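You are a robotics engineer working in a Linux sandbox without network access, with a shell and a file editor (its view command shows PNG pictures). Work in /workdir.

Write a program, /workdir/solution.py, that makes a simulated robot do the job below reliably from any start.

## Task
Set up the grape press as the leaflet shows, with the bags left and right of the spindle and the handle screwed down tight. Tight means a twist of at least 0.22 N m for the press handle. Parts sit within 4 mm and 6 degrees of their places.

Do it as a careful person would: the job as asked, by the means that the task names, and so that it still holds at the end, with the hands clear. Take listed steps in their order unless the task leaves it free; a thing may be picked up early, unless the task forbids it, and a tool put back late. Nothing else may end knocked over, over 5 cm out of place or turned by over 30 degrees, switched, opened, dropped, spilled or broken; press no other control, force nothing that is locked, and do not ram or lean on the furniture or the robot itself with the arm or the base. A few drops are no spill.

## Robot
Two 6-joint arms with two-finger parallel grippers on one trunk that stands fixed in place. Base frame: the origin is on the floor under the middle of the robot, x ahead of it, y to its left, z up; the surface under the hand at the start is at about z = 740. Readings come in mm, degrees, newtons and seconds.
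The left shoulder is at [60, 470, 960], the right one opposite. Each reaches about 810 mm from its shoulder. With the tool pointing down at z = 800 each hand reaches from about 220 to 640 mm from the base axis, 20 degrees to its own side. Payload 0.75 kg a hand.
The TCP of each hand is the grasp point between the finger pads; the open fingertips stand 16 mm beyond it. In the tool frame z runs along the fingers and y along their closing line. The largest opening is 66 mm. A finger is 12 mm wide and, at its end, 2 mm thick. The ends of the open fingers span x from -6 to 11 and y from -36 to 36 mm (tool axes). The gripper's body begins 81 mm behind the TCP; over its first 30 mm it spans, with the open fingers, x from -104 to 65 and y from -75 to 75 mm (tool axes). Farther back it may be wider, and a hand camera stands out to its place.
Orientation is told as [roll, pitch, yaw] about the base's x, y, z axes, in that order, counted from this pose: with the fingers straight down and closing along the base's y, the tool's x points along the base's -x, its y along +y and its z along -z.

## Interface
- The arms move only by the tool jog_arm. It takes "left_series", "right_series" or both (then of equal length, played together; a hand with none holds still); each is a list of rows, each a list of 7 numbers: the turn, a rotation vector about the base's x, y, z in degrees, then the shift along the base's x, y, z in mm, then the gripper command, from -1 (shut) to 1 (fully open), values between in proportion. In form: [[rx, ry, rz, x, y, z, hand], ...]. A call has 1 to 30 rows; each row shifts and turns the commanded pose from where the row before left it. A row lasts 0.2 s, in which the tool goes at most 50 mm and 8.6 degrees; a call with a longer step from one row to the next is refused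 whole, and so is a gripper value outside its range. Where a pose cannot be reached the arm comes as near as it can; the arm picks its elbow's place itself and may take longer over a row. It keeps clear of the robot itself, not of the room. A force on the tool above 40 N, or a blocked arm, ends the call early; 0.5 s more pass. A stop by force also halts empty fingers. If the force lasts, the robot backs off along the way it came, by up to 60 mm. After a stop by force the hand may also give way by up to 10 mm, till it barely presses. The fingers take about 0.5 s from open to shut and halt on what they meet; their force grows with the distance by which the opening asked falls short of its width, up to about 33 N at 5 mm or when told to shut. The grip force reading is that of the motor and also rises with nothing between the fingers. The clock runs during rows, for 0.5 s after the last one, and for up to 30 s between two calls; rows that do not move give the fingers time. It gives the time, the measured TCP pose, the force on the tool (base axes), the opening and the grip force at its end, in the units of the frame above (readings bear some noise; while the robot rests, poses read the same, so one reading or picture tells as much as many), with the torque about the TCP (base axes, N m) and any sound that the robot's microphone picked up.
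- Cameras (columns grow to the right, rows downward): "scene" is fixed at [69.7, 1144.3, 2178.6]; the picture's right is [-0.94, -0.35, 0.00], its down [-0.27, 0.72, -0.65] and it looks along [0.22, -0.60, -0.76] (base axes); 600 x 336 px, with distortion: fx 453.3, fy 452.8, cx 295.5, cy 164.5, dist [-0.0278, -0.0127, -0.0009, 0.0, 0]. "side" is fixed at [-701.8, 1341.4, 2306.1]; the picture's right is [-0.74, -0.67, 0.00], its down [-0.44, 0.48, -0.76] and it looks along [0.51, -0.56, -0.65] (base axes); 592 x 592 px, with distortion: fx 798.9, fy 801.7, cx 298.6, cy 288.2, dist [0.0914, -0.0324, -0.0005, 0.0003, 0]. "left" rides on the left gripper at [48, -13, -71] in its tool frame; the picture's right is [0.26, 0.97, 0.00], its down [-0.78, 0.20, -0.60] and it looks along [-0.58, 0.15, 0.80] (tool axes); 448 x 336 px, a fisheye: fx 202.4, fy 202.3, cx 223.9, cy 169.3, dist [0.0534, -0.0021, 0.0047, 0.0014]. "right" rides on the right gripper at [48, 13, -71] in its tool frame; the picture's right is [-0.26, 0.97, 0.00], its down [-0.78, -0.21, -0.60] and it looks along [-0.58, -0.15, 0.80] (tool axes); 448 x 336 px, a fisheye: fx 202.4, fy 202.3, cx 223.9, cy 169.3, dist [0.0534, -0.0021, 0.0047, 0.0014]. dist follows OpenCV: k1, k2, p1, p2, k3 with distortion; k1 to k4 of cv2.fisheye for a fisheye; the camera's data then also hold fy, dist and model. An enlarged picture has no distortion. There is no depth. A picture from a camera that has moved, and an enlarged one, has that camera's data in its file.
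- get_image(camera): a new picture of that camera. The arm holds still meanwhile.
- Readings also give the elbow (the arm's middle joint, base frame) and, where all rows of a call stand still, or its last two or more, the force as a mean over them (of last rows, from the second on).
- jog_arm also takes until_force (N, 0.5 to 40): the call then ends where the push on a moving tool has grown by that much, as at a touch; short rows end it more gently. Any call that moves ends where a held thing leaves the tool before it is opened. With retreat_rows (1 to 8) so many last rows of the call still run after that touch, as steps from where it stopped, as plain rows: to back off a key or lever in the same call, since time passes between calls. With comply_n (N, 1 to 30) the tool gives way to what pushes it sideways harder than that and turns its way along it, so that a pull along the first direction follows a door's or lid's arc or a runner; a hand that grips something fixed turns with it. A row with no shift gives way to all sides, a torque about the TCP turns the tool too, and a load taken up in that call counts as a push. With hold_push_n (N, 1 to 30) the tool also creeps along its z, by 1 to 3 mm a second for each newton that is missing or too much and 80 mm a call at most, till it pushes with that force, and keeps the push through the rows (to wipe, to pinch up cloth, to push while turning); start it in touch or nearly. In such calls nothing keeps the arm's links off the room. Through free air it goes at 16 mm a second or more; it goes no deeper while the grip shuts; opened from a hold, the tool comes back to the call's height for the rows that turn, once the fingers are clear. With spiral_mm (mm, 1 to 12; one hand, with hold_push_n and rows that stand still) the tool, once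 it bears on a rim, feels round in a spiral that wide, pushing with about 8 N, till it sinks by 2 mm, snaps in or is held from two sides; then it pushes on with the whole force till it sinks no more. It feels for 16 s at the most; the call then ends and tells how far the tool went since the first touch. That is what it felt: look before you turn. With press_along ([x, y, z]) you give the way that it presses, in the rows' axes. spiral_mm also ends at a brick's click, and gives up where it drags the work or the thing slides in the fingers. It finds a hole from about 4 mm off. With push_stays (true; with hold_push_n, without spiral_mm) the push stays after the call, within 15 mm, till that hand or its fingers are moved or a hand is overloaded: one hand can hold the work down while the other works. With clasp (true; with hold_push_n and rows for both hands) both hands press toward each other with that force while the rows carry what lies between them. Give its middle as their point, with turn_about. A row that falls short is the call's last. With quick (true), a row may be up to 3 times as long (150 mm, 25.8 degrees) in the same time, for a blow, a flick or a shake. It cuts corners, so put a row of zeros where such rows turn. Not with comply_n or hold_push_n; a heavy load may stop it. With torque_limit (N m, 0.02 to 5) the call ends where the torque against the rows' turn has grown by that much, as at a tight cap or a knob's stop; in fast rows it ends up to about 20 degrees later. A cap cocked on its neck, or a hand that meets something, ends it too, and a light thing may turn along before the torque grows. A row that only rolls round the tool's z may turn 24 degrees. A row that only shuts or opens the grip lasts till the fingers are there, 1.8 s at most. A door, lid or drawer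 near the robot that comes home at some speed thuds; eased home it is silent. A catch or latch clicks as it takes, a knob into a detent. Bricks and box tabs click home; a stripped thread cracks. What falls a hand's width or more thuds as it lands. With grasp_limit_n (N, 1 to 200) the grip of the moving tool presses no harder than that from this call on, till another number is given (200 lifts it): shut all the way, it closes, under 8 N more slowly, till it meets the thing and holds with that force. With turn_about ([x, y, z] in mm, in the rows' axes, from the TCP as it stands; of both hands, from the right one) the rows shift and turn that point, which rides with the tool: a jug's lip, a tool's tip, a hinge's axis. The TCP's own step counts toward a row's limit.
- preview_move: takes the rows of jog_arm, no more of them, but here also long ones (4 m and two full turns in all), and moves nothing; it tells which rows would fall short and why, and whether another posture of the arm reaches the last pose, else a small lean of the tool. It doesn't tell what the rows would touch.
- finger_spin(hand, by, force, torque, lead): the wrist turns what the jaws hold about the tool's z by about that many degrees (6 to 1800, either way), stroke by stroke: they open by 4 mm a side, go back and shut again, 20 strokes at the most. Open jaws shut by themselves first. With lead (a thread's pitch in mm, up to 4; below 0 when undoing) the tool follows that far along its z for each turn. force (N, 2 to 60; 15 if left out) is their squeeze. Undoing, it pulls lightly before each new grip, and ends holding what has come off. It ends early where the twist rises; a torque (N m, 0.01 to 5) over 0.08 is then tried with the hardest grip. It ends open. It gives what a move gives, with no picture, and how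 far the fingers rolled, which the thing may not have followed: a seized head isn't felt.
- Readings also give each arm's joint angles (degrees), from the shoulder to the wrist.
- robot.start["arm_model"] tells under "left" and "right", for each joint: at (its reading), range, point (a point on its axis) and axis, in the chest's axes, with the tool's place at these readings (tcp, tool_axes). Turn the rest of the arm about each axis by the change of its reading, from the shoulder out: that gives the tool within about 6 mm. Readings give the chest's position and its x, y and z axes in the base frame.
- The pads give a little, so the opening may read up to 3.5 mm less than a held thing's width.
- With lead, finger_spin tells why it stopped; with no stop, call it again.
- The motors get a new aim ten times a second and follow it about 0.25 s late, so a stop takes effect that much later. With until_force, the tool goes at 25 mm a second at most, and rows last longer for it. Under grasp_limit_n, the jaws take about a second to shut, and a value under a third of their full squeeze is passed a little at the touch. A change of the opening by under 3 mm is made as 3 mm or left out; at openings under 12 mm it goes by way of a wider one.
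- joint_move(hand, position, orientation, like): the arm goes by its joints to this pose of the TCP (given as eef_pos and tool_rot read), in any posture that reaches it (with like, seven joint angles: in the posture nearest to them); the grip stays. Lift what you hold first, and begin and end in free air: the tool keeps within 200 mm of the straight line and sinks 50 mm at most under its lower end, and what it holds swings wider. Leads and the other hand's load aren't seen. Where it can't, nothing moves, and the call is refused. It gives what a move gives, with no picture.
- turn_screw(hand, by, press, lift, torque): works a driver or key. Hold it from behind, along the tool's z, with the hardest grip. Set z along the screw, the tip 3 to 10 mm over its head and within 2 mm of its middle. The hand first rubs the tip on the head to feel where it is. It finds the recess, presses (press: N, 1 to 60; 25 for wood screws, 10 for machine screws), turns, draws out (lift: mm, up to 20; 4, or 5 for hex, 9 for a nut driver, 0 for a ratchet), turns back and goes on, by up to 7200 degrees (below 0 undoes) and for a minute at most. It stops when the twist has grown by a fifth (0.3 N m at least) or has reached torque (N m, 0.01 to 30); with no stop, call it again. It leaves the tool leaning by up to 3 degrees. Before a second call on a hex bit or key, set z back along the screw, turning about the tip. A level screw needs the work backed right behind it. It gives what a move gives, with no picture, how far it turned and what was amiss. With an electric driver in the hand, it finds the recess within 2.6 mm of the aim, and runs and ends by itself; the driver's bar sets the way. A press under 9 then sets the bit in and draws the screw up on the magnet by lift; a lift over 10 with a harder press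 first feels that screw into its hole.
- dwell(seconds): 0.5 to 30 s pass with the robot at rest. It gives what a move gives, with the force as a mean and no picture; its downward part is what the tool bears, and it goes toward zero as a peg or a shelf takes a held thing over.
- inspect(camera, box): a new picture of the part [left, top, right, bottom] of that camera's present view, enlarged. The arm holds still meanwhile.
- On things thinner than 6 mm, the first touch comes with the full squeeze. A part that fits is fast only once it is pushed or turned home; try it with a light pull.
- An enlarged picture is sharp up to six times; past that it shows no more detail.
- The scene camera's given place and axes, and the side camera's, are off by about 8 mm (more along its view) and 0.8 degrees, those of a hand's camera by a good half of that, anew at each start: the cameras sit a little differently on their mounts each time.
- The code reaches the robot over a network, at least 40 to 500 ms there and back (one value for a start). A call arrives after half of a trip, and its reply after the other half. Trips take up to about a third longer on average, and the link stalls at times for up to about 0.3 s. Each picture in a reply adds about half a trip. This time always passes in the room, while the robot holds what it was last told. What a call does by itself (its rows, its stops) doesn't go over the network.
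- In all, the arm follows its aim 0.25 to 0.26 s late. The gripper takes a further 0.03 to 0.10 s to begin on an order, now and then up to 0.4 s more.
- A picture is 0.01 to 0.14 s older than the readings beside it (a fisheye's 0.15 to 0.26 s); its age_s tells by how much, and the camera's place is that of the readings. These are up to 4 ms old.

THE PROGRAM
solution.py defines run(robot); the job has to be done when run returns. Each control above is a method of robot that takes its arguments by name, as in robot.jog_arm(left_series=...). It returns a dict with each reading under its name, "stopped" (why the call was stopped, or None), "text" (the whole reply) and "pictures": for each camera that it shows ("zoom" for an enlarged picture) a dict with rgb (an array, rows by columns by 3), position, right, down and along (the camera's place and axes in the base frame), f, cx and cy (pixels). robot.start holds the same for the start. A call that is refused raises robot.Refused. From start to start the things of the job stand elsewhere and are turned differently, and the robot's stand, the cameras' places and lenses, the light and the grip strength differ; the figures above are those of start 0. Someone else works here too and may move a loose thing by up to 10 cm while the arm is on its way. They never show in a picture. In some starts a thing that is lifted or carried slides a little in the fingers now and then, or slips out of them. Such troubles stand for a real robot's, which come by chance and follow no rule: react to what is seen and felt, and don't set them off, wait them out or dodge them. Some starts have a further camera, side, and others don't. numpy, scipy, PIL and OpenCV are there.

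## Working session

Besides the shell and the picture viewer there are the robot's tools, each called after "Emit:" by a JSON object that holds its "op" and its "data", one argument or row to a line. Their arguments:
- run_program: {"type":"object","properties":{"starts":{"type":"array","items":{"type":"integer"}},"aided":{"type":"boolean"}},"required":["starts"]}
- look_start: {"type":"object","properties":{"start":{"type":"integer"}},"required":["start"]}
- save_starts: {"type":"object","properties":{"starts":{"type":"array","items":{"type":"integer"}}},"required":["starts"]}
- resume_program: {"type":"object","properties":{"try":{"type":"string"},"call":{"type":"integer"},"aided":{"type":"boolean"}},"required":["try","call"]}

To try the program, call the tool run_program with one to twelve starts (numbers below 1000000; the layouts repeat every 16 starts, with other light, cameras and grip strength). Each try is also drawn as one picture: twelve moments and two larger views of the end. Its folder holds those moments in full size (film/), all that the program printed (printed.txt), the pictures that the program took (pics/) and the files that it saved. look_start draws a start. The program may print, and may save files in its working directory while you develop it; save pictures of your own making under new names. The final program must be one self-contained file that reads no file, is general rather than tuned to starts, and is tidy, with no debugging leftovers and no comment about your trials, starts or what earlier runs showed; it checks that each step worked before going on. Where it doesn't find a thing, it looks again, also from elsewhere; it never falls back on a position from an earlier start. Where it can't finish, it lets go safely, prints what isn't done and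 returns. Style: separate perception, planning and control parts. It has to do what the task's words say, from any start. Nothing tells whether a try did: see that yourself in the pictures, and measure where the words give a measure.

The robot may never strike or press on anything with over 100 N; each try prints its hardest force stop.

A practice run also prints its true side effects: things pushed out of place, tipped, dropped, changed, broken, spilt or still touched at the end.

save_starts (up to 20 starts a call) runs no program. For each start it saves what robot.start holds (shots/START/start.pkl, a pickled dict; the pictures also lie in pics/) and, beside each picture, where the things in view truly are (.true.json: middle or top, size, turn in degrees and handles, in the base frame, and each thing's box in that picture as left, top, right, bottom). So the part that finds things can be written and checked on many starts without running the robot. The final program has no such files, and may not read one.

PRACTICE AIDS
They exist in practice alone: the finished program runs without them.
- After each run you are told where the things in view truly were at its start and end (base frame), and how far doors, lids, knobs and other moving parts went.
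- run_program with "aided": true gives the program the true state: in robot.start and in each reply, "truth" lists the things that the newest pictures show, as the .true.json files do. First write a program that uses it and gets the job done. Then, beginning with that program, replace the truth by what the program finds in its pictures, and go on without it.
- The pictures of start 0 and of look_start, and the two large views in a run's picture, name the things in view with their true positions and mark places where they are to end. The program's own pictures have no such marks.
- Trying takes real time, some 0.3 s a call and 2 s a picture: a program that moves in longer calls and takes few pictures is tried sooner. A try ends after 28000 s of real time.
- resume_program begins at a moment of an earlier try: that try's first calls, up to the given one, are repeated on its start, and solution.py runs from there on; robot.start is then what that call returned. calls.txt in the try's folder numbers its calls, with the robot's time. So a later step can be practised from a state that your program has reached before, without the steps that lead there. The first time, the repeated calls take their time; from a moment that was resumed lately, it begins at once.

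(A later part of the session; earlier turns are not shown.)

```bash
cd /workdir; ls; ls src; wc -l src/*.py; cat solution.py; cat dev/exp.py; cat dev/build.py; cat dev/pr.sh
```

```text
dev
pics
runs
shots
solution.py
src
start0
view
10_geometry.py
20_robot_model.py
30_parts.py
40_perception.py
45_detection.py
50_planning.py
60_control.py
70_workcell.py
75_handling.py
77_winding.py
80_task.py
   203 src/10_geometry.py
   155 src/20_robot_model.py
   206 src/30_parts.py
   221 src/40_perception.py
   109 src/45_detection.py
   321 src/50_planning.py
   215 src/60_control.py
   177 src/70_workcell.py
   245 src/75_handling.py
    83 src/77_winding.py
   114 src/80_task.py
  2049 total
import sys
sys.path.insert(0, '/workdir/dev')
from exp import *
def run(robot):
    with session(robot) as robot:
        c=H.load('024_start9/wound',robot)
        t=[t for t in c.things if t.kind is HANDLE][0]; a=Assembly(c)
        a.screw_down(t,[t for t in c.things if t.kind is WASHER][0])
        a.withdraw()
from lib import *
import lib, harness as H, traceback, time, os, re, sys, contextlib
def start_number(): return int(re.search(r'start(\d+)',os.getcwd()).group(1))
def truth(robot,word):
    print('   TRUTH',[(t['name'],t['centre'],t['yaw'],t.get('tilt')) for t in robot.truth or [] if word in t['name']])
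@contextlib.contextmanager
def session(robot,tail=3):
    """logs go to log.txt; only the last lines are printed"""
    out=sys.stdout; sys.stdout=open('log.txt','w',buffering=1)
    try: yield H.Proxy(robot)
    except Exception: traceback.print_exc(file=sys.stdout)
    finally:
        H.dump(); sys.stdout.close(); sys.stdout=out
        print(''.join(l[:160].rstrip()+'\n' for l in open('log.txt').readlines()[-tail:]))
def begin(robot):
    c=Workcell(robot); c.wake(); c.calibrate_arms(); print('base',c.base[:3,3].round(1)); c.survey(); H.save('survey',robot,c); return c
def parts(robot,c,indices):
    a=Assembly(c); places=leaflet_places(c.base)
    for i in indices:
        print('==',i)
        a.install(places[i],lambda:a.rests(places[i].kind,places[i+1:]))
        H.save(f'done{i}',robot,c)
    return a
def checkpoints(robot):
    lib.CHECKPOINT=lambda name,a: H.save(name,robot,a)
def full(robot):
    with session(robot) as robot:
        checkpoints(robot); lib.run(robot)
def resume(robot,path,fix=None):
    with session(robot) as robot:
        checkpoints(robot); a=H.load(path,robot)
        if isinstance(a,Workcell):
            c=a; a=Assembly(c); a.done=[t for t in c.things if t.in_place]
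        if fix: fix(a)
        try: a.build(); print('The press is set up.')
        except (Trouble,GiveUp) as e: print('Not done',e)
        a.withdraw()
import glob,sys
def source(): return ''.join(open(f).read() for f in sorted(glob.glob('/workdir/src/[0-9]*.py')))
if __name__=='__main__':
    open('/workdir/dev/lib.py','w').write(source())
    if 'final' in sys.argv: open('/workdir/solution.py','w').write(''.join(l for l in source().splitlines(True) if not l.rstrip().endswith('# DEV')))
grep -v -e anchor -e '   down' -e 'at grasp' -e checkpoint /workdir/runs/$1/log.txt | sed 's/doubt.*//; s/  */ /g' | cut -c1-170
```

```bash
cd /workdir; cat src/10_geometry.py src/20_robot_model.py
```

```text
"""Sets up the grape press: bags, staves, hoop, board, spacers, washer, handle.

Units are millimetres and degrees, poses are 4x4 matrices in the robot's base frame.
The file has five parts: models, perception, planning, control and the task itself.
"""
import functools
import itertools

import cv2
import numpy as np
from scipy.spatial import ConvexHull
from scipy.spatial.transform import Rotation


# ======================================================================================
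# Geometry
# ======================================================================================

UP = np.array([0.0, 0.0, 1.0])


def turn(axis, angle):
    """Rotation (or a stack of them) about coordinate axis 0, 1 or 2, as a pose."""
    angle = np.radians(angle)
    i, j = (axis + 1) % 3, (axis + 2) % 3
    pose = np.tile(np.eye(4), np.shape(angle) + (1, 1))
    pose[..., i, i] = pose[..., j, j] = np.cos(angle)
    pose[..., j, i] = np.sin(angle)
    pose[..., i, j] = -np.sin(angle)
    return pose


def shift(x=0.0, y=0.0, z=0.0):
    pose = np.eye(4)
    pose[:3, 3] = x, y, z
    return pose


def screw(step):
    """Pose from a rotation vector and a shift."""
    pose = shift(*step[3:6])
    pose[:3, :3] = cv2.Rodrigues(np.radians(np.asarray(step[:3], float)))[0]
    return pose


def rotation_vector(matrix):
    return Rotation.from_matrix(matrix[..., :3, :3]).as_rotvec(degrees=True)


def inverse(pose):
    result = np.eye(4)
    result[:3, :3] = pose[:3, :3].T
    result[:3, 3] = -pose[:3, :3].T @ pose[:3, 3]
    return result


def apply(pose, points):
    """Points carried by a pose, or by each of a stack of poses."""
    points = np.asarray(points, float)
    origin = pose[..., :3, 3] if points.ndim == 1 else pose[..., None, :3, 3]
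    return points @ np.swapaxes(pose[..., :3, :3], -1, -2) + origin


def unit(vector):
    return vector / (np.linalg.norm(vector, axis=-1, keepdims=True) + 1e-12)


def angle_between(a, b):
    return np.degrees(np.arccos(np.clip(np.sum(unit(a) * unit(b), -1), -1, 1)))


def wrap(angle, period=360.0):
    return (angle + period / 2) % period - period / 2


def heading(vector):
    return np.degrees(np.arctan2(vector[..., 1], vector[..., 0]))


def polar(radius, azimuth, z=0.0):
    azimuth = np.radians(azimuth)
    return np.stack(np.broadcast_arrays(radius * np.cos(azimuth), radius * np.sin(azimuth), z), -1)


def robust_fit(residuals, start, robust_rows, scale, iterations=3):
    """Gauss-Newton; the first robust_rows residuals lose weight beyond scale."""
    x = np.array(start, float)
    for _ in range(iterations):
        r = residuals(x)
        jacobian = np.array([(residuals(x + 1e-3 * e) - r) / 1e-3 for e in np.eye(len(x))]).T
        weight = np.ones(len(r))
        weight[:robust_rows] = 1 / (1 + (r[:robust_rows] / scale) ** 2)
        normal = jacobian.T @ (jacobian * weight[:, None]) + 1e-9 * np.eye(len(x))
        x -= np.linalg.solve(normal, jacobian.T @ (weight * r))
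    return x


class Solid:
    """A convex body, given by its corners."""

    def __init__(self, corners):
        self.corners = np.array(corners, float)
        self.hull = ConvexHull(self.corners)
        self.planes = np.unique(np.round(self.hull.equations, 4), axis=0)
        self.centre = (self.corners.min(0) + self.corners.max(0)) / 2
        self.radius = np.linalg.norm(self.corners - self.centre, axis=1).max()

    def surface(self, spacing):
        """Points about spacing apart that cover the body's faces and include its corners."""
        points = [self.corners]
        for a, b, c in self.corners[self.hull.simplices]:
            n = int(np.ceil(2 * max(np.linalg.norm([b - a, c - a, c - b], axis=1)) / spacing))
            s, t = np.array([(i, j) for i in range(n + 1) for j in range(n + 1 - i)]).T / n
            points.append(a + np.outer(s, b - a) + np.outer(t, c - a))
        points = np.vstack(points)
        first = np.unique(np.floor(points / spacing), axis=0, return_index=True)[1]
        return points[np.union1d(first, np.arange(len(self.corners)))]

    def clearance(self, points):
        """At least this far the nearest of the points lies outside."""
        return (points @ self.planes[:, :3].T + self.planes[:, 3]).max(1).min()

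    def blocks(self, eye, points, grow):
        """Which of the points this body, grown on all sides, hides from the eye."""
        sight = points - eye
        nearest = np.clip(sight @ (self.centre - eye) / (sight ** 2).sum(1), 0, 1)
        hidden = np.linalg.norm(eye + nearest[:, None] * sight - self.centre, axis=1) < self.radius + 2 * abs(grow)
        slope = sight[hidden] @ self.planes[:, :3].T
        slope[np.abs(slope) < 1e-9] = 1e-9
        crossing = (grow - self.planes @ np.append(eye, 1)) / slope
        enter = np.where(slope < 0, crossing, 0).max(1, initial=0)
        leave = np.where(slope > 0, crossing, 1).min(1, initial=1)
        hidden[hidden] = enter < leave
        return hidden


def box(x, y, z):
    return Solid(list(itertools.product(x, y, z)))


def circle(radius, z=0.0, sides=48):
    return polar(radius, np.arange(sides) * 360 / sides, z)


def octagon(apothem, z=0.0):
    return polar(apothem / np.cos(np.pi / 8), 22.5 + 45 * np.arange(8), z)


def rectangle(half_x, half_y, z=0.0):
    return np.array([[half_x, -half_y, z], [half_x, half_y, z], [-half_x, half_y, z], [-half_x, -half_y, z]], float)


def loft(*outlines):
    return Solid(np.vstack(outlines))


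def disc(radius, low, high, bevel):
    return loft(circle(radius - bevel, low), circle(radius, low + bevel),
                circle(radius, high - bevel), circle(radius - bevel, high))


def edge_samples(starts, ends, faces, crease, spacing):
    """Rows of point, direction, the normals of the two faces that meet there, and a crease flag."""
    lengths = np.linalg.norm(ends - starts, axis=1)
    along = np.arange(spacing / 2, lengths.sum(), spacing)
    index = np.searchsorted(np.cumsum(lengths), along)
    direction = unit(ends - starts)[index]
    points = ends[index] - direction * (np.cumsum(lengths)[index] - along)[:, None]
    return np.c_[points, direction, faces[index].reshape(-1, 6), crease[index]]


def solid_edges(solid, spacing, creases=True):
    """Edges of a body. Gentle ones count only where they form its outline."""
    hull = solid.hull
    facet, corner = np.nonzero(hull.neighbors > np.arange(len(hull.neighbors))[:, None])
    faces = hull.equations[np.c_[facet, hull.neighbors[facet, corner]], :3]
    ends = solid.corners[hull.simplices[facet[:, None], (corner[:, None] + [1, 2]) % 3]]
    bend = angle_between(faces[:, 0], faces[:, 1])
    real = bend > 0.5
    return edge_samples(ends[real, 0], ends[real, 1], faces[real], (bend[real] > 35) & creases, spacing)


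def rim_edges(outline, spacing, facing=UP):
    """A closed line drawn on a face, such as the mouth of a bore."""
    count = len(outline)
    return edge_samples(outline, np.roll(outline, -1, 0), np.tile(facing, (count, 2, 1)), np.ones(count), spacing)


def cord_edges(outline, radius, spacing):
    """Lines along a round cord that follows a level outline; two of them form its outline in any view."""
    line = rim_edges(outline, spacing)
    outward = np.cross(line[:, 3:6], UP)

    def around(angle):
        return np.cos(np.radians(angle)) * outward + np.sin(np.radians(angle)) * UP

    return np.vstack([np.c_[line[:, :3] + radius * around(angle), line[:, 3:6], around(angle - 15), around(angle + 15),
                            np.zeros(len(line))] for angle in range(0, 360, 30)])


def placed_edges(edges, pose):
    vectors = edges[:, 3:12].reshape(-1, 3, 3) @ pose[:3, :3].T
    return np.c_[apply(pose, edges[:, :3]), vectors.reshape(-1, 9), edges[:, 12]]


# ======================================================================================
# Model of the robot
# ======================================================================================

HANDS = ("left", "right")
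OTHER = {"left": "right", "right": "left"}
MIRROR = {"left": -1.0, "right": 1.0}
SHOULDER = {"left": np.array([60.0, 470.0, 960.0]), "right": np.array([60.0, -470.0, 960.0])}
UPPER_ARM = np.array([59.55, 0.0, 300.0])
FOREARM = 300.0
HAND_LENGTH = 199.7
MAX_OPENING = 66.0
# Working ranges: short of the stops, of the stretched elbow and of the straight wrist.
JOINT_LOW = np.array([-60.0, -70.0, 28.0, -165.0, 16.0, -168.0])
JOINT_HIGH = np.array([125.0, 69.0, 150.0, 165.0, 120.0, 168.0])
PARKED = np.array([5.0, -25.0, 105.0, 0.0, 85.0, 0.0])
TOOL_DOWN = np.diag([-1.0, 1.0, -1.0, 1.0])
CAMERA_ON_TOOL = {"left": np.array([48.0, -13.0, -71.0]), "right": np.array([48.0, 13.0, -71.0])}


def arm_frames(hand, joints):
    """Frames after each of the six joints, and the tool's; joints may be a stack."""
    q, mirror = np.asarray(joints, float), MIRROR[hand]
    waist = shift(*SHOULDER[hand]) @ turn(2, mirror * q[..., 0])
    upper = waist @ turn(1, q[..., 1])
    fore = upper @ shift(*UPPER_ARM) @ turn(1, q[..., 2] - 90)
    roll = fore @ shift(FOREARM) @ turn(0, mirror * q[..., 3])
    wrist = roll @ turn(1, q[..., 4])
    flange = wrist @ turn(0, mirror * q[..., 5])
    return waist, upper, fore, roll, wrist, flange, flange @ shift(HAND_LENGTH) @ turn(1, 90)


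def tool_pose(hand, joints):
    return arm_frames(hand, joints)[-1]


def solve_joints(hand, pose, least_elbow=0.0):
    """Joint angles for a tool pose or a stack of them; what is too far away is pointed at."""
    mirror = MIRROR[hand]
    wrist = pose[..., :3, 3] - HAND_LENGTH * pose[..., :3, 2] - SHOULDER[hand]
    upper, crank = np.linalg.norm(UPPER_ARM), np.degrees(np.arctan2(UPPER_ARM[0], UPPER_ARM[2]))
    bend = np.arccos(np.clip(((wrist ** 2).sum(-1) - upper ** 2 - FOREARM ** 2) / (2 * upper * FOREARM), -1, 1))
    bend = np.maximum(bend, np.radians(least_elbow - crank))
    lean = (np.arctan2(np.hypot(wrist[..., 0], wrist[..., 1]), wrist[..., 2])
            - np.arctan2(FOREARM * np.sin(bend), upper + FOREARM * np.cos(bend)))
    waist, shoulder, elbow = heading(wrist), np.degrees(lean) - crank, np.degrees(bend) + crank
    m = turn(1, 90 - shoulder - elbow) @ turn(2, -waist) @ pose @ turn(1, -90)
    roll = np.degrees(np.arctan2(m[..., 1, 0], -m[..., 2, 0]))
    pitch = np.degrees(np.arccos(np.clip(m[..., 0, 0], -1, 1)))
    spin = np.degrees(np.arctan2(m[..., 0, 1], m[..., 0, 2]))
    return np.stack([mirror * waist, shoulder, elbow, mirror * roll, pitch, mirror * spin], -1)


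def joint_torques(hand, frames, forces, direction=-UP):
    """Torque on each joint, in N m, of parallel forces given as (last joint that bears it, newtons, place)."""
    torques = []
    for index, (frame, axis) in enumerate(zip(frames, (2, 1, 1, 0, 1, 0))):
        lever = sum(force * (place - frame[..., :3, 3]) for link, force, place in forces if link >= index)
        sense = 1.0 if axis == 1 else MIRROR[hand]
        torques.append(1e-3 * sense * np.sum(frame[..., :3, axis] * np.cross(lever, direction), -1))
    return np.stack(torques, -1)


def gravity_torques(hand, joints):
    frames = arm_frames(hand, joints)
    _, upper, fore, _, wrist, flange, _ = frames
    return joint_torques(hand, frames, [
        (1, 7.75, apply(upper, 0.72 * UPPER_ARM)), (2, 3.14, apply(fore, [105, 0, 0])), (3, 4.02, apply(fore, [249, 0, 0])),
        (4, 1.13, apply(wrist, [47, 0, 0])), (5, 7.6, apply(flange, [111, 0, 18]))])


class ArmModel:
    """How an arm's true joint angles and its camera differ from what it reports."""
    SAG = np.array([0.0, 0.005, -0.07, -0.03, 0.03, 0.0])  # degrees per N m of its own weight
    # Prior spread of the errors: joint offsets, extra sag, turn and shift of the camera.
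    SPREAD = np.r_[1.5, 1.5, 1.5, 3, 3, 3, 0.001, 0.03, 0.05, 0.1, 0.3, 0.1, [0.45] * 3, [5.0] * 3]

    def __init__(self, hand, nominal_mount, errors=np.zeros(18)):
        self.hand, self.nominal_mount, self.errors = hand, nominal_mount, errors
        self.mount = nominal_mount @ screw(errors[12:])

    def misreading(self, joints):
        return self.errors[:6] + (self.SAG + self.errors[6:12]) * gravity_torques(self.hand, joints)

    def true_joints(self, readings):
        return readings + self.misreading(readings)

    def readings(self, joints):
        return joints - self.misreading(joints - self.errors[:6])

    def camera(self, joints):
        return tool_pose(self.hand, joints) @ self.mount

    def room(self, joints):
        """Degrees left to the nearest end of a working range; negative beyond it."""
        stops = self.errors[:6] * [1, 1, 0, 1, 0, 1]
        return np.minimum(joints - stops - JOINT_LOW, JOINT_HIGH - joints + stops).min(-1)


def finger(side):
    """One finger of the shut gripper in the tool frame."""
    sections = [(16, -4, 7, 0, 2), (-43, -27, 23, 3, 24), (-80, -29, 28, 5, 26)]
    return Solid([(x, side * y, z) for z, x0, x1, y0, y1 in sections for x in (x0, x1) for y in (y0, y1)])


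class GripperShape:
    """The hand's solids and surface points in the tool frame."""

    def __init__(self, hand):
        lens = CAMERA_ON_TOOL[hand][1]
        self.fingers = {side: finger(side) for side in (-1, 1)}
        self.lens_block = box((37, 62), (lens - 10, lens + 10), (-94, -69))
        self.body = [box((-40, 28), (-78, 78), (-112, -80)), box((-110, -40), (-21, 21), (-138, -90)),
                     box((-45, 30), (-32, 32), (-225, -112))]
        parts = [(self.fingers[-1].surface(5), -0.5), (self.fingers[1].surface(5), 0.5),
                 (self.lens_block.surface(6), 0)] + [(solid.surface(11), 0) for solid in self.body]
        self.shut_points = np.vstack([points for points, _ in parts])
        self.travel = np.vstack([np.tile([0, share, 0], (len(points), 1)) for points, share in parts])
        self.sparse = np.unique(np.floor(self.shut_points / 18), axis=0, return_index=True)[1]

    def points(self, opening):
        return self.shut_points + opening * self.travel

    def swept(self, narrow, wide):
        """The hand's points at the wide opening, and its fingertips' at the narrow one."""
        return np.vstack([self.points(wide), self.points(narrow)[self.shut_points[:, 2] > 0]])

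    def solids(self, pose, opening):
        placed = [(solid, pose @ shift(y=side * opening / 2)) for side, solid in self.fingers.items()]
        return placed + [(solid, pose) for solid in self.body]


GRIPPER = {hand: GripperShape(hand) for hand in HANDS}
FOREARM_SOLID = box((-30, FOREARM + 25), (-32, 32), (-28, 28))
FOREARM_POINTS = FOREARM_SOLID.surface(28)
UPPER_ARM_SOLID = box((-30, 90), (-35, 35), (-30, 330))
# Balls (x, y, z, radius) that cover the hand, in the tool frame.
HAND_BALLS = np.array([[0, 22, -15, 40], [0, -22, -15, 40], [0, 45, -75, 52], [0, -45, -75, 52], [45, 0, -82, 35],
                       [-75, 0, -114, 48], [-8, 0, -135, 55], [-8, 0, -195, 55]], float)


def arm_solids(hand, joints, opening):
    _, upper, fore, _, _, _, tool = arm_frames(hand, joints)
    return [(UPPER_ARM_SOLID, upper), (FOREARM_SOLID, fore)] + GRIPPER[hand].solids(tool, opening)


def arm_balls(hand, joints, load=np.empty((0, 4))):
    """Centres and radii of balls that cover an arm; load adds balls that ride with the tool."""
    _, upper, fore, _, _, _, tool = arm_frames(hand, joints)
    riding = np.vstack([HAND_BALLS, load])
    centres = [apply(upper, np.outer([0.5, 0.75, 1], UPPER_ARM)),
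               apply(fore, np.outer([0.2, 0.4, 0.6, 0.8], [FOREARM, 0, 0])), apply(tool, riding[:, :3])]
    return np.concatenate(centres, -2), np.r_[[60] * 3, [52] * 4, riding[:, 3]]
```

```bash
cd /workdir; cat src/30_parts.py src/40_perception.py
```

```text
# ======================================================================================
# Models of the press and its parts
# ======================================================================================

TABLE_Z = 740.0
# Heights in the base's own frame, whose origin lies on the table under the spindle.
DISH_FLOOR, SOCKET_TOP, THREAD_START, SPINDLE_TIP = 40.0, 60.0, 208.5, 221.7
SOCKET_APOTHEM = 66.7
HOOP_DEPTH = 19.0  # how far the staves reach into the hoop
THREAD_PITCH, BAR_HEIGHT = 3.0, 18.0  # the latter over the handle's underside
RACK_FLOOR, RACK_TOP = 6.0, 24.0
RACK_SLOTS = [shift(x, y, RACK_FLOOR) for x in (-66, -22, 22, 66) for y in (-40, 40)]
PAD = np.array([1.5, 0.0, 11.0])  # where the fingertips bear, in the tool frame


class Grasp:
    """A way to hold a part: the tool's pose in the part's frame and the width between the pads."""

    def __init__(self, pose, width, cost=0.0):
        self.pose, self.width, self.cost = pose, width, cost


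def pinch(pad, toward, tilt, roll, width, cost=0.0):
    """The grasp with the pads at a point and the fingers tilted from straight down toward an azimuth."""
    pose = shift(*pad) @ turn(2, toward) @ turn(1, -tilt) @ TOOL_DOWN @ turn(2, roll) @ shift(*-PAD)
    return Grasp(pose, width, cost + 0.01 * tilt)


def pad_height(lowest, tilt):
    """Height of the pads when the fingertips' lowest corner is at the given height."""
    return lowest + 5 * np.cos(np.radians(tilt)) + 5.5 * np.sin(np.radians(tilt))


def leanings(most, step=5):
    return itertools.product(range(0, most + 1, step), (0, 180))


class Kind:
    """What is known about a sort of part; its origin is the middle of its underside."""

    def __init__(self, name, solids, edges=(), grasps=(), symmetry=1, most_drop=0.0, pick_gap=14.0, release_gap=8.0,
                 shell=None, roughness=0.25, leans=(0,)):
        self.name, self.solids, self.grasps, self.leans = name, solids, list(grasps), leans
        self.shell, self.roughness = shell or solids, roughness  # what the eye sees of it, and how closely
        self.edges = np.vstack([np.empty((0, 13)), *edges])
        self.symmetry, self.round = symmetry, symmetry > 8
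        self.turns = turn(2, np.arange(symmetry) * 360.0 / symmetry)
        self.most_drop, self.pick_gap, self.release_gap = most_drop, pick_gap, release_gap
        self.corners = np.vstack([solid.corners for solid in solids])
        self.height = self.corners[:, 2].max()
        self.middle = np.array([0, 0, self.height / 2])
        self.radius = np.linalg.norm(self.corners - self.middle, axis=1).max()

    def points(self):
        """Points that cover the part, and the opening of a ring."""
        points = np.vstack([solid.surface(12) for solid in ([Solid(self.corners)] if self.symmetry == 8 else self.solids)])
        return points[np.unique(np.floor(points / 10), axis=0, return_index=True)[1]]


def stave_kind():
    body = loft(rectangle(3.5, 19.5, 0), rectangle(5, 21, 1.5), rectangle(5, 21, 113.5), rectangle(3.5, 19.5, 115))
    grasps = []
    for tilt, roll in leanings(85):
        for depth in (17, 11):
            shallow = 0.06 * (17 - depth)
            grasps.append(pinch((0, -6 * np.sin(np.radians(tilt)), 115 - depth), 90, tilt, roll, 10, shallow))
            grasps.append(pinch((0, 0, 115 - depth), 0, tilt, roll, 42, shallow + 0.3))
        if tilt >= 70:
            grasps.append(pinch((-2, 0, 106), 0, tilt, roll, 42, 1.0))
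    return Kind("stave", [body], [solid_edges(body, 2)], grasps, symmetry=2, most_drop=15)


BAG_RADIUS, BAG_CENTRE = 54.0, -31.0


def segment(radius, chord, z, centre=BAG_CENTRE + 1.1):
    """Outline of a circle cut off at some distance from its centre."""
    half_angle = np.degrees(np.arccos(chord / radius))
    return polar(radius, np.linspace(-half_angle, half_angle, 25), z) + [centre, 0, 0]


def bag_kind():
    body = loft(*(segment(BAG_RADIUS, 8, z, BAG_CENTRE) for z in (0, 70)))
    cloth = loft(segment(48.7, 9.7, 0), segment(50.7, 7, 10), segment(52.5, 6.7, 25), segment(53, 6.6, 50),
                 segment(51.7, 6.8, 60), segment(45.7, 11, 69.5))
    edges = [solid_edges(cloth, 2, creases=False), cord_edges(segment(53.8, 6, 34.5), 0.9, 2.5)]
    grasps = []
    for (tilt, roll), sense, lowest, aside in itertools.product(leanings(65), (-1, 1), (48, 54, 59), (8, 14, 19)):
        thickness = np.sqrt(BAG_RADIUS ** 2 - aside ** 2) + BAG_CENTRE + 23
        grasps.append(pinch((thickness / 2 - 23, -sense * aside, pad_height(lowest, tilt)), 90 * sense, tilt, roll,
                            thickness, 0.03 * aside + 0.05 * (lowest - 48)))
    return Kind("bag", [body], edges, grasps, most_drop=14, pick_gap=18, release_gap=5, shell=[cloth], roughness=0.7,
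                leans=tuple(range(-24, 25, 6)))


def hoop_kind():
    walls = [loft(*(octagon(apothem, z)[[i - 1, i]] for apothem, z in ((76, 0), (73, 0), (76, 22), (62.8, 22), (62.8, 19))))
             for i in range(8)]
    edges = [solid_edges(loft(octagon(76, 0), octagon(76, 22)), 3), rim_edges(octagon(62.8, 22), 3)]
    grasps = [pinch((69.25, 0, pad_height(10, tilt)), 90 * sense, tilt, roll, 13.5)
              for (tilt, roll), sense in itertools.product(leanings(60), (-1, 1))]
    return Kind("hoop", walls, edges, grasps, symmetry=8, most_drop=16, pick_gap=18)


def round_kind(name, layers, mouth, lowest, most_drop):
    """A part turned about its bore, from (radius, bottom, top, bevel) layers; it is held by the top one."""
    solids = [disc(*layer) for layer in layers]
    radius, _, top, _ = layers[-1]
    edges = [solid_edges(solid, layers[0][0] / 18) for solid in solids]
    edges += [rim_edges(circle(mouth, top), 1.5), rim_edges(circle(7, top + 7 - mouth), 1.5)]
    grasps = [pinch((0, 0, pad_height(lowest, tilt)), 0, tilt, roll, 2 * radius) for tilt, roll in leanings(60)]
    return Kind(name, solids, edges, grasps, symmetry=24, most_drop=most_drop)


def handle_kind():
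    along_x = shift(z=BAR_HEIGHT) @ turn(1, 90)
    arms = [Solid(apply(along_x, np.vstack([circle(4.5, sense * end, 24) for end in (15, 58)]))) for sense in (-1, 1)]
    ball = np.vstack([circle(9.2 * np.cos(slope), 9.2 * np.sin(slope), 16) for slope in np.radians(range(-60, 61, 30))])
    solids = [disc(17, 0, 22, 0.8), *arms, *(Solid(ball + [sense * 64.2, 0, BAR_HEIGHT]) for sense in (-1, 1))]
    edges = [solid_edges(solid, 1.5, creases=solid is solids[0]) for solid in solids] + [rim_edges(circle(8, 22), 1.5)]
    grasps = [pinch((0, 0, pad_height(5, tilt)), toward, tilt, roll, 34, 0.01 * abs(toward))
              for tilt, roll in leanings(60) for toward in range(-50, 51, 10)]
    fingers = GRIPPER["left"].points(34)
    grasps = [grasp for grasp in grasps if min(solid.clearance(apply(grasp.pose, fingers)) for solid in solids[1:]) > 1.5]
    return Kind("handle", solids, edges, grasps, symmetry=2)


def base_kind():
    dish = loft(circle(101.2, 38, 90), circle(104.85, 56, 90))
    spindle = loft(circle(6, DISH_FLOOR, 24), circle(6, SPINDLE_TIP - 6, 24), circle(4, SPINDLE_TIP, 24))
    spout = loft(*(np.array([[-95, -27, z], [-95, 27, z], [-129, -14, z], [-129, 14, z]]) for z in (36, 56)))
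    socket = np.vstack([rim_edges(rectangle(6.83 + wall, 22.7 + wall, SOCKET_TOP), 4) for wall in (-1.4, 1.4)])
    sockets = [placed_edges(socket, turn(2, 45 * i) @ shift(x=SOCKET_APOTHEM)) for i in range(8)]
    rim = solid_edges(dish, 4, creases=False)
    rim = rim[(rim[:, 0] > -95) & (np.abs(rim[:, 5]) < 0.5)]
    collar = loft(octagon(75, DISH_FLOOR), octagon(75, SOCKET_TOP - 0.5))
    return Kind("base", [dish, collar, spout, spindle], [rim, solid_edges(spindle, 4, creases=False), *sockets])


def rack_kinds():
    plate = loft(rectangle(92, 80, 0), rectangle(92, 80, RACK_TOP))
    staves = [Solid(apply(slot, STAVE.corners)) for slot in RACK_SLOTS]
    full = Kind("rack of staves", [plate, *staves], [placed_edges(STAVE.edges, slot) for slot in RACK_SLOTS], symmetry=2)
    return Kind("rack", [plate], [solid_edges(plate, 4)], symmetry=2), full


STAVE, BAG, HOOP, HANDLE = stave_kind(), bag_kind(), hoop_kind(), handle_kind()
BOARD = round_kind("board", [(57, 0, 14, 1), (20, 14, 30, 1)], mouth=7.6, lowest=17, most_drop=30)
SPACER = round_kind("spacer", [(26, 0, 24, 0.8)], mouth=8.9, lowest=5, most_drop=20)
WASHER = round_kind("washer", [(21, 0, 9, 0.8)], mouth=8.8, lowest=1, most_drop=10)
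BASE, (RACK, FULL_RACK) = base_kind(), rack_kinds()
LEAFLET = Kind("leaflet", [box((190, 450), (-290, 290), (0, 60)), box((210, 450), (-290, 290), (0, 330))])
STAND = Kind("robot stand", [box((-100, 185), (-640, 640), (0, 105))])
UNSEEN = Kind("unseen things", [box((230, 900), (-800, 800), (0, 240)), box((690, 900), (-800, 800), (0, 330))])
MOVED = Kind("parts that someone may have moved", [box((-250, 300), (-680, 680), (0, 60))])
CLUTTER = Kind("unseen parts", [box((-250, 300), (-680, 680), (0, 125))])


class Place:
    """A pose at which to set a part down. From mouth above it on, a socket or the spindle leaves little room.

    On the way down to the mouth the part keeps aside, along its own x.
    """

    def __init__(self, kind, pose, mouth=0.0, aside=0.0, yaws=(0,)):
        self.kind, self.pose, self.mouth, self.yaws = kind, pose, mouth, np.array(yaws)
        self.poses, self.detour = pose @ turn(2, self.yaws), shift(*aside * pose[:3, 0])
        self.snug = mouth > 0 and not aside

    def miss(self, pose):
        """Distance and angle by which a pose of the part is off this place."""
        relative = inverse(self.pose) @ pose
        yaw = 0.0 if self.kind.round else np.abs(wrap(heading(relative[:3, 0]) - self.yaws, 360 / self.kind.symmetry)).min()
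        return (np.linalg.norm(apply(relative, self.kind.middle) - self.kind.middle),
                np.hypot(yaw, angle_between(relative[:3, 2], UP)))


def leaflet_places(base):
    """The places of the parts in the leaflet's order, far staves first; the handle's is where the thread begins."""
    depth = SOCKET_TOP - DISH_FLOOR
    places = [Place(BAG, base @ turn(2, yaw) @ shift(x=-BAG_CENTRE, z=DISH_FLOOR), depth, aside=20) for yaw in (90, -90)]
    places += [Place(STAVE, base @ turn(2, yaw) @ shift(x=SOCKET_APOTHEM, z=DISH_FLOOR), depth)
               for yaw in (0, -45, 45, -90, 90, -135, 135, 180)]
    places.append(Place(HOOP, base @ shift(z=DISH_FLOOR + STAVE.height - HOOP_DEPTH), HOOP_DEPTH))
    level = DISH_FLOOR + BAG.height
    for kind in (BOARD, SPACER, SPACER, WASHER):
        places.append(Place(kind, base @ shift(z=level), SPINDLE_TIP - level))
        level += kind.height
    return places + [Place(HANDLE, base @ shift(z=THREAD_START), SPINDLE_TIP - THREAD_START, yaws=range(0, 180, 15))]


class Thing:
    """A part as the robot believes it to lie."""

    def __init__(self, kind, pose):
        self.kind, self.pose = kind, pose
        self.in_place = self.lost = False

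    def middle(self):
        return apply(self.pose, self.kind.middle)

    def solids(self):
        return [(solid, self.pose) for solid in self.kind.solids]


# ======================================================================================
# Perception
# ======================================================================================

class View:
    """A picture, the pose of the camera that took it, and the solids known to be in its way."""

    def __init__(self, picture, pose, screens=()):
        self.picture, self.rgb, self.pose, self.screens = picture, picture["rgb"], pose, list(screens)
        self.focal = np.array([picture["f"], picture.get("fy", picture["f"])])
        self.centre = np.array([picture["cx"], picture["cy"]])
        self.fisheye = np.array(picture["dist"][:4]) if picture.get("model") == "fisheye" else None
        self.size = np.array(self.rgb.shape[1::-1])
        self.doubt = None  # how far the camera may be from its pose along each axis, where that matters

    @property
    def eye(self):
        return self.pose[:3, 3]

    def behind(self, screens):
        """The same view with more things known to be in its way."""
        return View(self.picture, self.pose, self.screens + screens)

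    def bend(self, angle):
        return angle * np.polyval(np.append(self.fisheye[::-1], 1), angle ** 2)

    def project(self, points):
        local = (points - self.eye) @ self.pose[:3, :3]
        if self.fisheye is None:
            scale = 1 / np.maximum(local[..., 2], 1e-3)
        else:
            radius = np.hypot(local[..., 0], local[..., 1]) + 1e-9
            scale = self.bend(np.minimum(np.arctan2(radius, local[..., 2]), 1.6)) / radius
        return local[..., :2] * scale[..., None] * self.focal + self.centre

    def rays(self, pixels):
        flat = (np.asarray(pixels, float) - self.centre) / self.focal
        radius = np.linalg.norm(flat, axis=-1, keepdims=True) + 1e-9
        table = np.linspace(0, 1.5, 300)
        angle = np.arctan(radius) if self.fisheye is None else np.interp(radius, self.bend(table), table)
        return np.concatenate([flat / radius * np.sin(angle), np.cos(angle)], -1) @ self.pose[:3, :3].T

    def on_level(self, pixels, z):
        rays = self.rays(pixels)
        return self.eye + rays * (z - self.eye[2]) / np.minimum(rays[..., 2:], -1e-3)

    def frames(self, pixels, border=3):
        inside = ((pixels >= border) & (pixels <= self.size - 1 - border)).all(-1)
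        return inside if self.fisheye is None else inside & (np.linalg.norm(pixels - self.centre, axis=-1) < 235)

    def smooth(self):
        return cv2.GaussianBlur(self.rgb.astype(np.float32), (0, 0), 0.8)

    def clear(self):
        """Mask of the pixels whose line of sight reaches the table."""
        pixels = np.dstack(np.meshgrid(*(np.arange(1.5, size, 4) for size in self.size)))
        behind = hidden(self.eye, self.on_level(pixels, TABLE_Z).reshape(-1, 3), self.screens, 2.0)
        mask = self.frames(pixels, 0) & ~behind.reshape(pixels.shape[:2])
        return cv2.resize(mask.astype(np.float32), tuple(map(int, self.size)))

    def tints(self):
        """Logarithms of red over green, blue over green, and green, each against the table's."""
        pixels = np.dstack(np.meshgrid(*(np.arange(0, size, 4) for size in self.size)))
        x, y, _ = np.moveaxis(self.on_level(pixels, TABLE_Z), -1, 0)
        table = (self.clear[::4, ::4] > 0.9) & (x > 320) & (x < 700) & (np.abs(y) < 550)
        colours = self.smooth[::4, ::4][table] if table.sum() > 50 else self.smooth.reshape(-1, 3)
        red, green, blue = np.moveaxis(np.log((self.smooth + 4) / (np.median(colours, 0) + 4)), -1, 0)
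        return np.dstack([red - green, blue - green, green])

    def edge_maps(self):
        """Edge strength and direction (as a vector of doubled angle), ever more blurred."""
        gx, gy = (contrast(cv2.Sobel(self.smooth, -1, *order) / 4, self.smooth) for order in ((1, 0), (0, 1)))
        field = np.dstack([(gx * gx - gy * gy).sum(2), 2 * (gx * gy).sum(2)])
        energy = (gx * gx + gy * gy).sum(2)
        floor = 0.04 ** 2 + 4 * np.median(energy) + 0.7 * cv2.GaussianBlur(energy, (0, 0), 1.5)
        field /= (energy + floor)[..., None]
        return {blur: cv2.GaussianBlur(field, (0, 0), blur) for blur in (1, 2, 4, 8)}


def contrast(change, colour):
    """A colour change relative to the brightness, with changes of hue counted double."""
    tone = unit(colour + 10)
    lighter = np.sum(change * tone, -1, keepdims=True) * tone
    return (2 * change - lighter) / (np.linalg.norm(colour, axis=-1, keepdims=True) + 40)


def sample(image, pixels):
    grid = pixels.reshape(len(pixels), -1, 2).astype(np.float32)
    values = cv2.remap(image, grid, None, cv2.INTER_LINEAR, borderMode=cv2.BORDER_REPLICATE)
    return values.reshape(pixels.shape[:-1] + image.shape[2:])


def hidden(eye, points, screens, grow):
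    result = np.zeros(len(points), bool)
    for solid, pose in screens:
        back = inverse(pose)
        result |= solid.blocks(apply(back, eye), apply(back, points), grow)
    return result


def facing_edges(kind, pose, eye):
    """The edges of a part that show from the eye if nothing else is in the way."""
    edges = placed_edges(kind.edges, pose)
    front = np.einsum("nfk,nk->nf", edges[:, 6:12].reshape(-1, 2, 3), eye - edges[:, :3]) > 0
    edges = edges[(front[:, 0] != front[:, 1]) | (front.all(1) & (edges[:, 12] > 0))]
    return edges[~hidden(eye, edges[:, :3], [(solid, pose) for solid in kind.shell], -0.3)]


NUDGE = 0.01  # of the prior spread, for derivatives


class Trace:
    """A part's visible edges in one view, and how they move there with each of the nudges."""

    def __init__(self, view, kind, pose, nudges, most=500):
        edges = facing_edges(kind, pose, view.eye)
        edges = edges[view.frames(view.project(edges[:, :3]))]
        edges = edges[~hidden(view.eye, edges[:, :3], view.screens, 2.0)]
        edges = edges[::max(1, len(edges) // most)]
        self.view, self.points = view, edges[:, :3]
        self.pixels = view.project(self.points)
        self.tangents = unit(view.project(self.points + 0.1 * edges[:, 3:6]) - self.pixels)
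        self.normals = self.tangents[:, ::-1] * [-1, 1]
        self.motion = (view.project(apply(nudges, self.points)) - self.pixels) / NUDGE
        self.across = np.einsum("knc,nc->nk", self.motion, self.normals)
        self.slack = max(1.0, kind.roughness * view.focal[0] / np.linalg.norm(apply(pose, kind.middle) - view.eye))  # pixels

    def support(self, guesses, blur, stride):
        """How well the picture's edges agree with each guess."""
        pixels = self.pixels[::stride] + np.tensordot(guesses, self.motion[:, ::stride], 1)
        nx, ny = self.normals[::stride].T
        field = sample(self.view.edge_maps[blur], pixels)
        return field[..., 0] @ (nx * nx - ny * ny) + field[..., 1] @ (2 * nx * ny)

    def nearest_edges(self, reach):
        """For each point the offset across it to the best edge nearby, and that edge's strength."""
        steps = np.arange(-reach - 1, reach + 1.1, 0.5)
        grid = (self.pixels[:, None, None] + self.normals[:, None, None] * steps[:, None, None]
                + self.tangents[:, None, None] * np.arange(-3, 3.1, 1.5)[:, None])
        colours = sample(self.view.smooth, grid).mean(2)
        strength = np.linalg.norm(contrast(colours[:, 2:] - colours[:, :-2], colours.mean(1, keepdims=True)), axis=-1)
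        before, peak, after = strength[:, :-2], strength[:, 1:-1], strength[:, 2:]
        steps = steps[2:-2]
        merit = np.where((peak >= before) & (peak >= after), np.sqrt(peak) / (1 + (steps / reach) ** 2), 0)
        best = np.arange(len(merit)), merit.argmax(1)
        fine = 0.25 * (before[best] - after[best]) / np.minimum(before[best] - 2 * peak[best] + after[best], -1e-9)
        return steps[best[1]] + np.clip(fine, -0.5, 0.5), peak[best] * (merit[best] > 0)


class Fit:
    """A measured pose, the share and number of edge points found where it puts them, and its doubt."""

    def __init__(self, pose, share=0.0, count=0, doubt=np.full(6, np.inf)):
        self.pose, self.share, self.count, self.doubt = pose, share, count, doubt


def search_pose(traces, rng, swarm=1200):
    """The best-supported guess, in units of the spread, by a swarm that closes in on it."""
    across = np.vstack([trace.across for trace in traces])
    stiffness, size = across.T @ across / len(across), across.shape[1]
    stride = max(1, len(across) // 200)
    guesses = rng.normal(size=(swarm, size)) * rng.choice([0.5, 1.2], (swarm, 1))
    blurs = [blur for blur in (8, 4, 4, 2, 2, 1, 1) if blur <= max(2, np.sqrt(np.trace(stiffness)) / 2)]
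    for blur in blurs:
        support = sum(trace.support(guesses, blur, stride) for trace in traces)
        merit = support / max(support.max(), 1e-6) - 0.012 * (guesses ** 2).sum(1)
        elite = guesses[np.argsort(-merit)[:swarm // 20]]
        scatter = np.linalg.cholesky(np.linalg.inv(4 * np.eye(size) + 3 * stiffness / blur ** 2))
        guesses = np.vstack([elite, np.repeat(elite, 19, 0) + rng.normal(size=(19 * len(elite), size)) @ scatter.T])
    return guesses[0]


def fit_pose(kind, pose, views, spread, frame=None, seed=0):
    """Match a part's edges to the views. Spread: the prior turns and shifts in the frame's axes."""
    frame = pose @ shift(*kind.middle) if frame is None else frame
    spread, doubted = np.array(spread, float), [view for view in views if view.doubt is not None]
    x = np.zeros(6 + 3 * len(doubted))

    def seen_from(view, x):
        """The part's pose as one view has it: each doubted view has a shift of its own."""
        moved = frame @ screw(x[:6] * spread) @ inverse(frame) @ pose
        return shift(*x[6:].reshape(-1, 3)[doubted.index(view)] * view.doubt) @ moved if view in doubted else moved

    def trace_in(view):
        now = seen_from(view, x)
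        return Trace(view, kind, now, np.array([seen_from(view, x + step) for step in NUDGE * np.eye(len(x))]) @ inverse(now))

    for reach in (None, 3, 2, 1.5):
        traces = [trace for trace in map(trace_in, views) if len(trace.points) >= 12]
        if not traces:
            return Fit(pose)
        if reach is None:
            x = search_pose(traces, np.random.default_rng(seed))
            continue
        offsets, strengths = map(np.concatenate, zip(*(trace.nearest_edges(reach * trace.slack) for trace in traces)))
        slack = np.concatenate([np.full(len(trace.points), trace.slack) for trace in traces])
        offsets, across = offsets / slack, np.vstack([trace.across for trace in traces]) / slack[:, None]
        trust, step = strengths ** 2 / (strengths ** 2 + 0.025 ** 2), np.zeros(len(x))
        for _ in range(4):
            weights = trust / (1 + ((offsets - across @ step) / (reach / 3)) ** 2) / 1.5 ** 2
            information = across.T @ (across * weights[:, None]) + np.eye(len(x))
            step = np.linalg.solve(information, across.T @ (weights * offsets) - x)
        x = x + step
    good = (np.abs(offsets - across @ step) < 1.0) & (strengths > 0.015)
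    return Fit(seen_from(None, x), good.mean(), good.sum(), np.sqrt(np.diag(np.linalg.inv(information)))[:6] * spread)


def best_fit(kind, pose, views, spread, frame=None, widenings=(1, 2, 4)):
    """Fit with ever wider priors until most of the edges are found."""
    fits = []
    for seed, widening in enumerate(widenings):
        fits.append(fit_pose(kind, pose, views, widening * np.array(spread), frame, seed))
        if fits[-1].share > 0.78:
            break
    return max(fits, key=lambda fit: fit.share - 0.03 * fits.index(fit))
```

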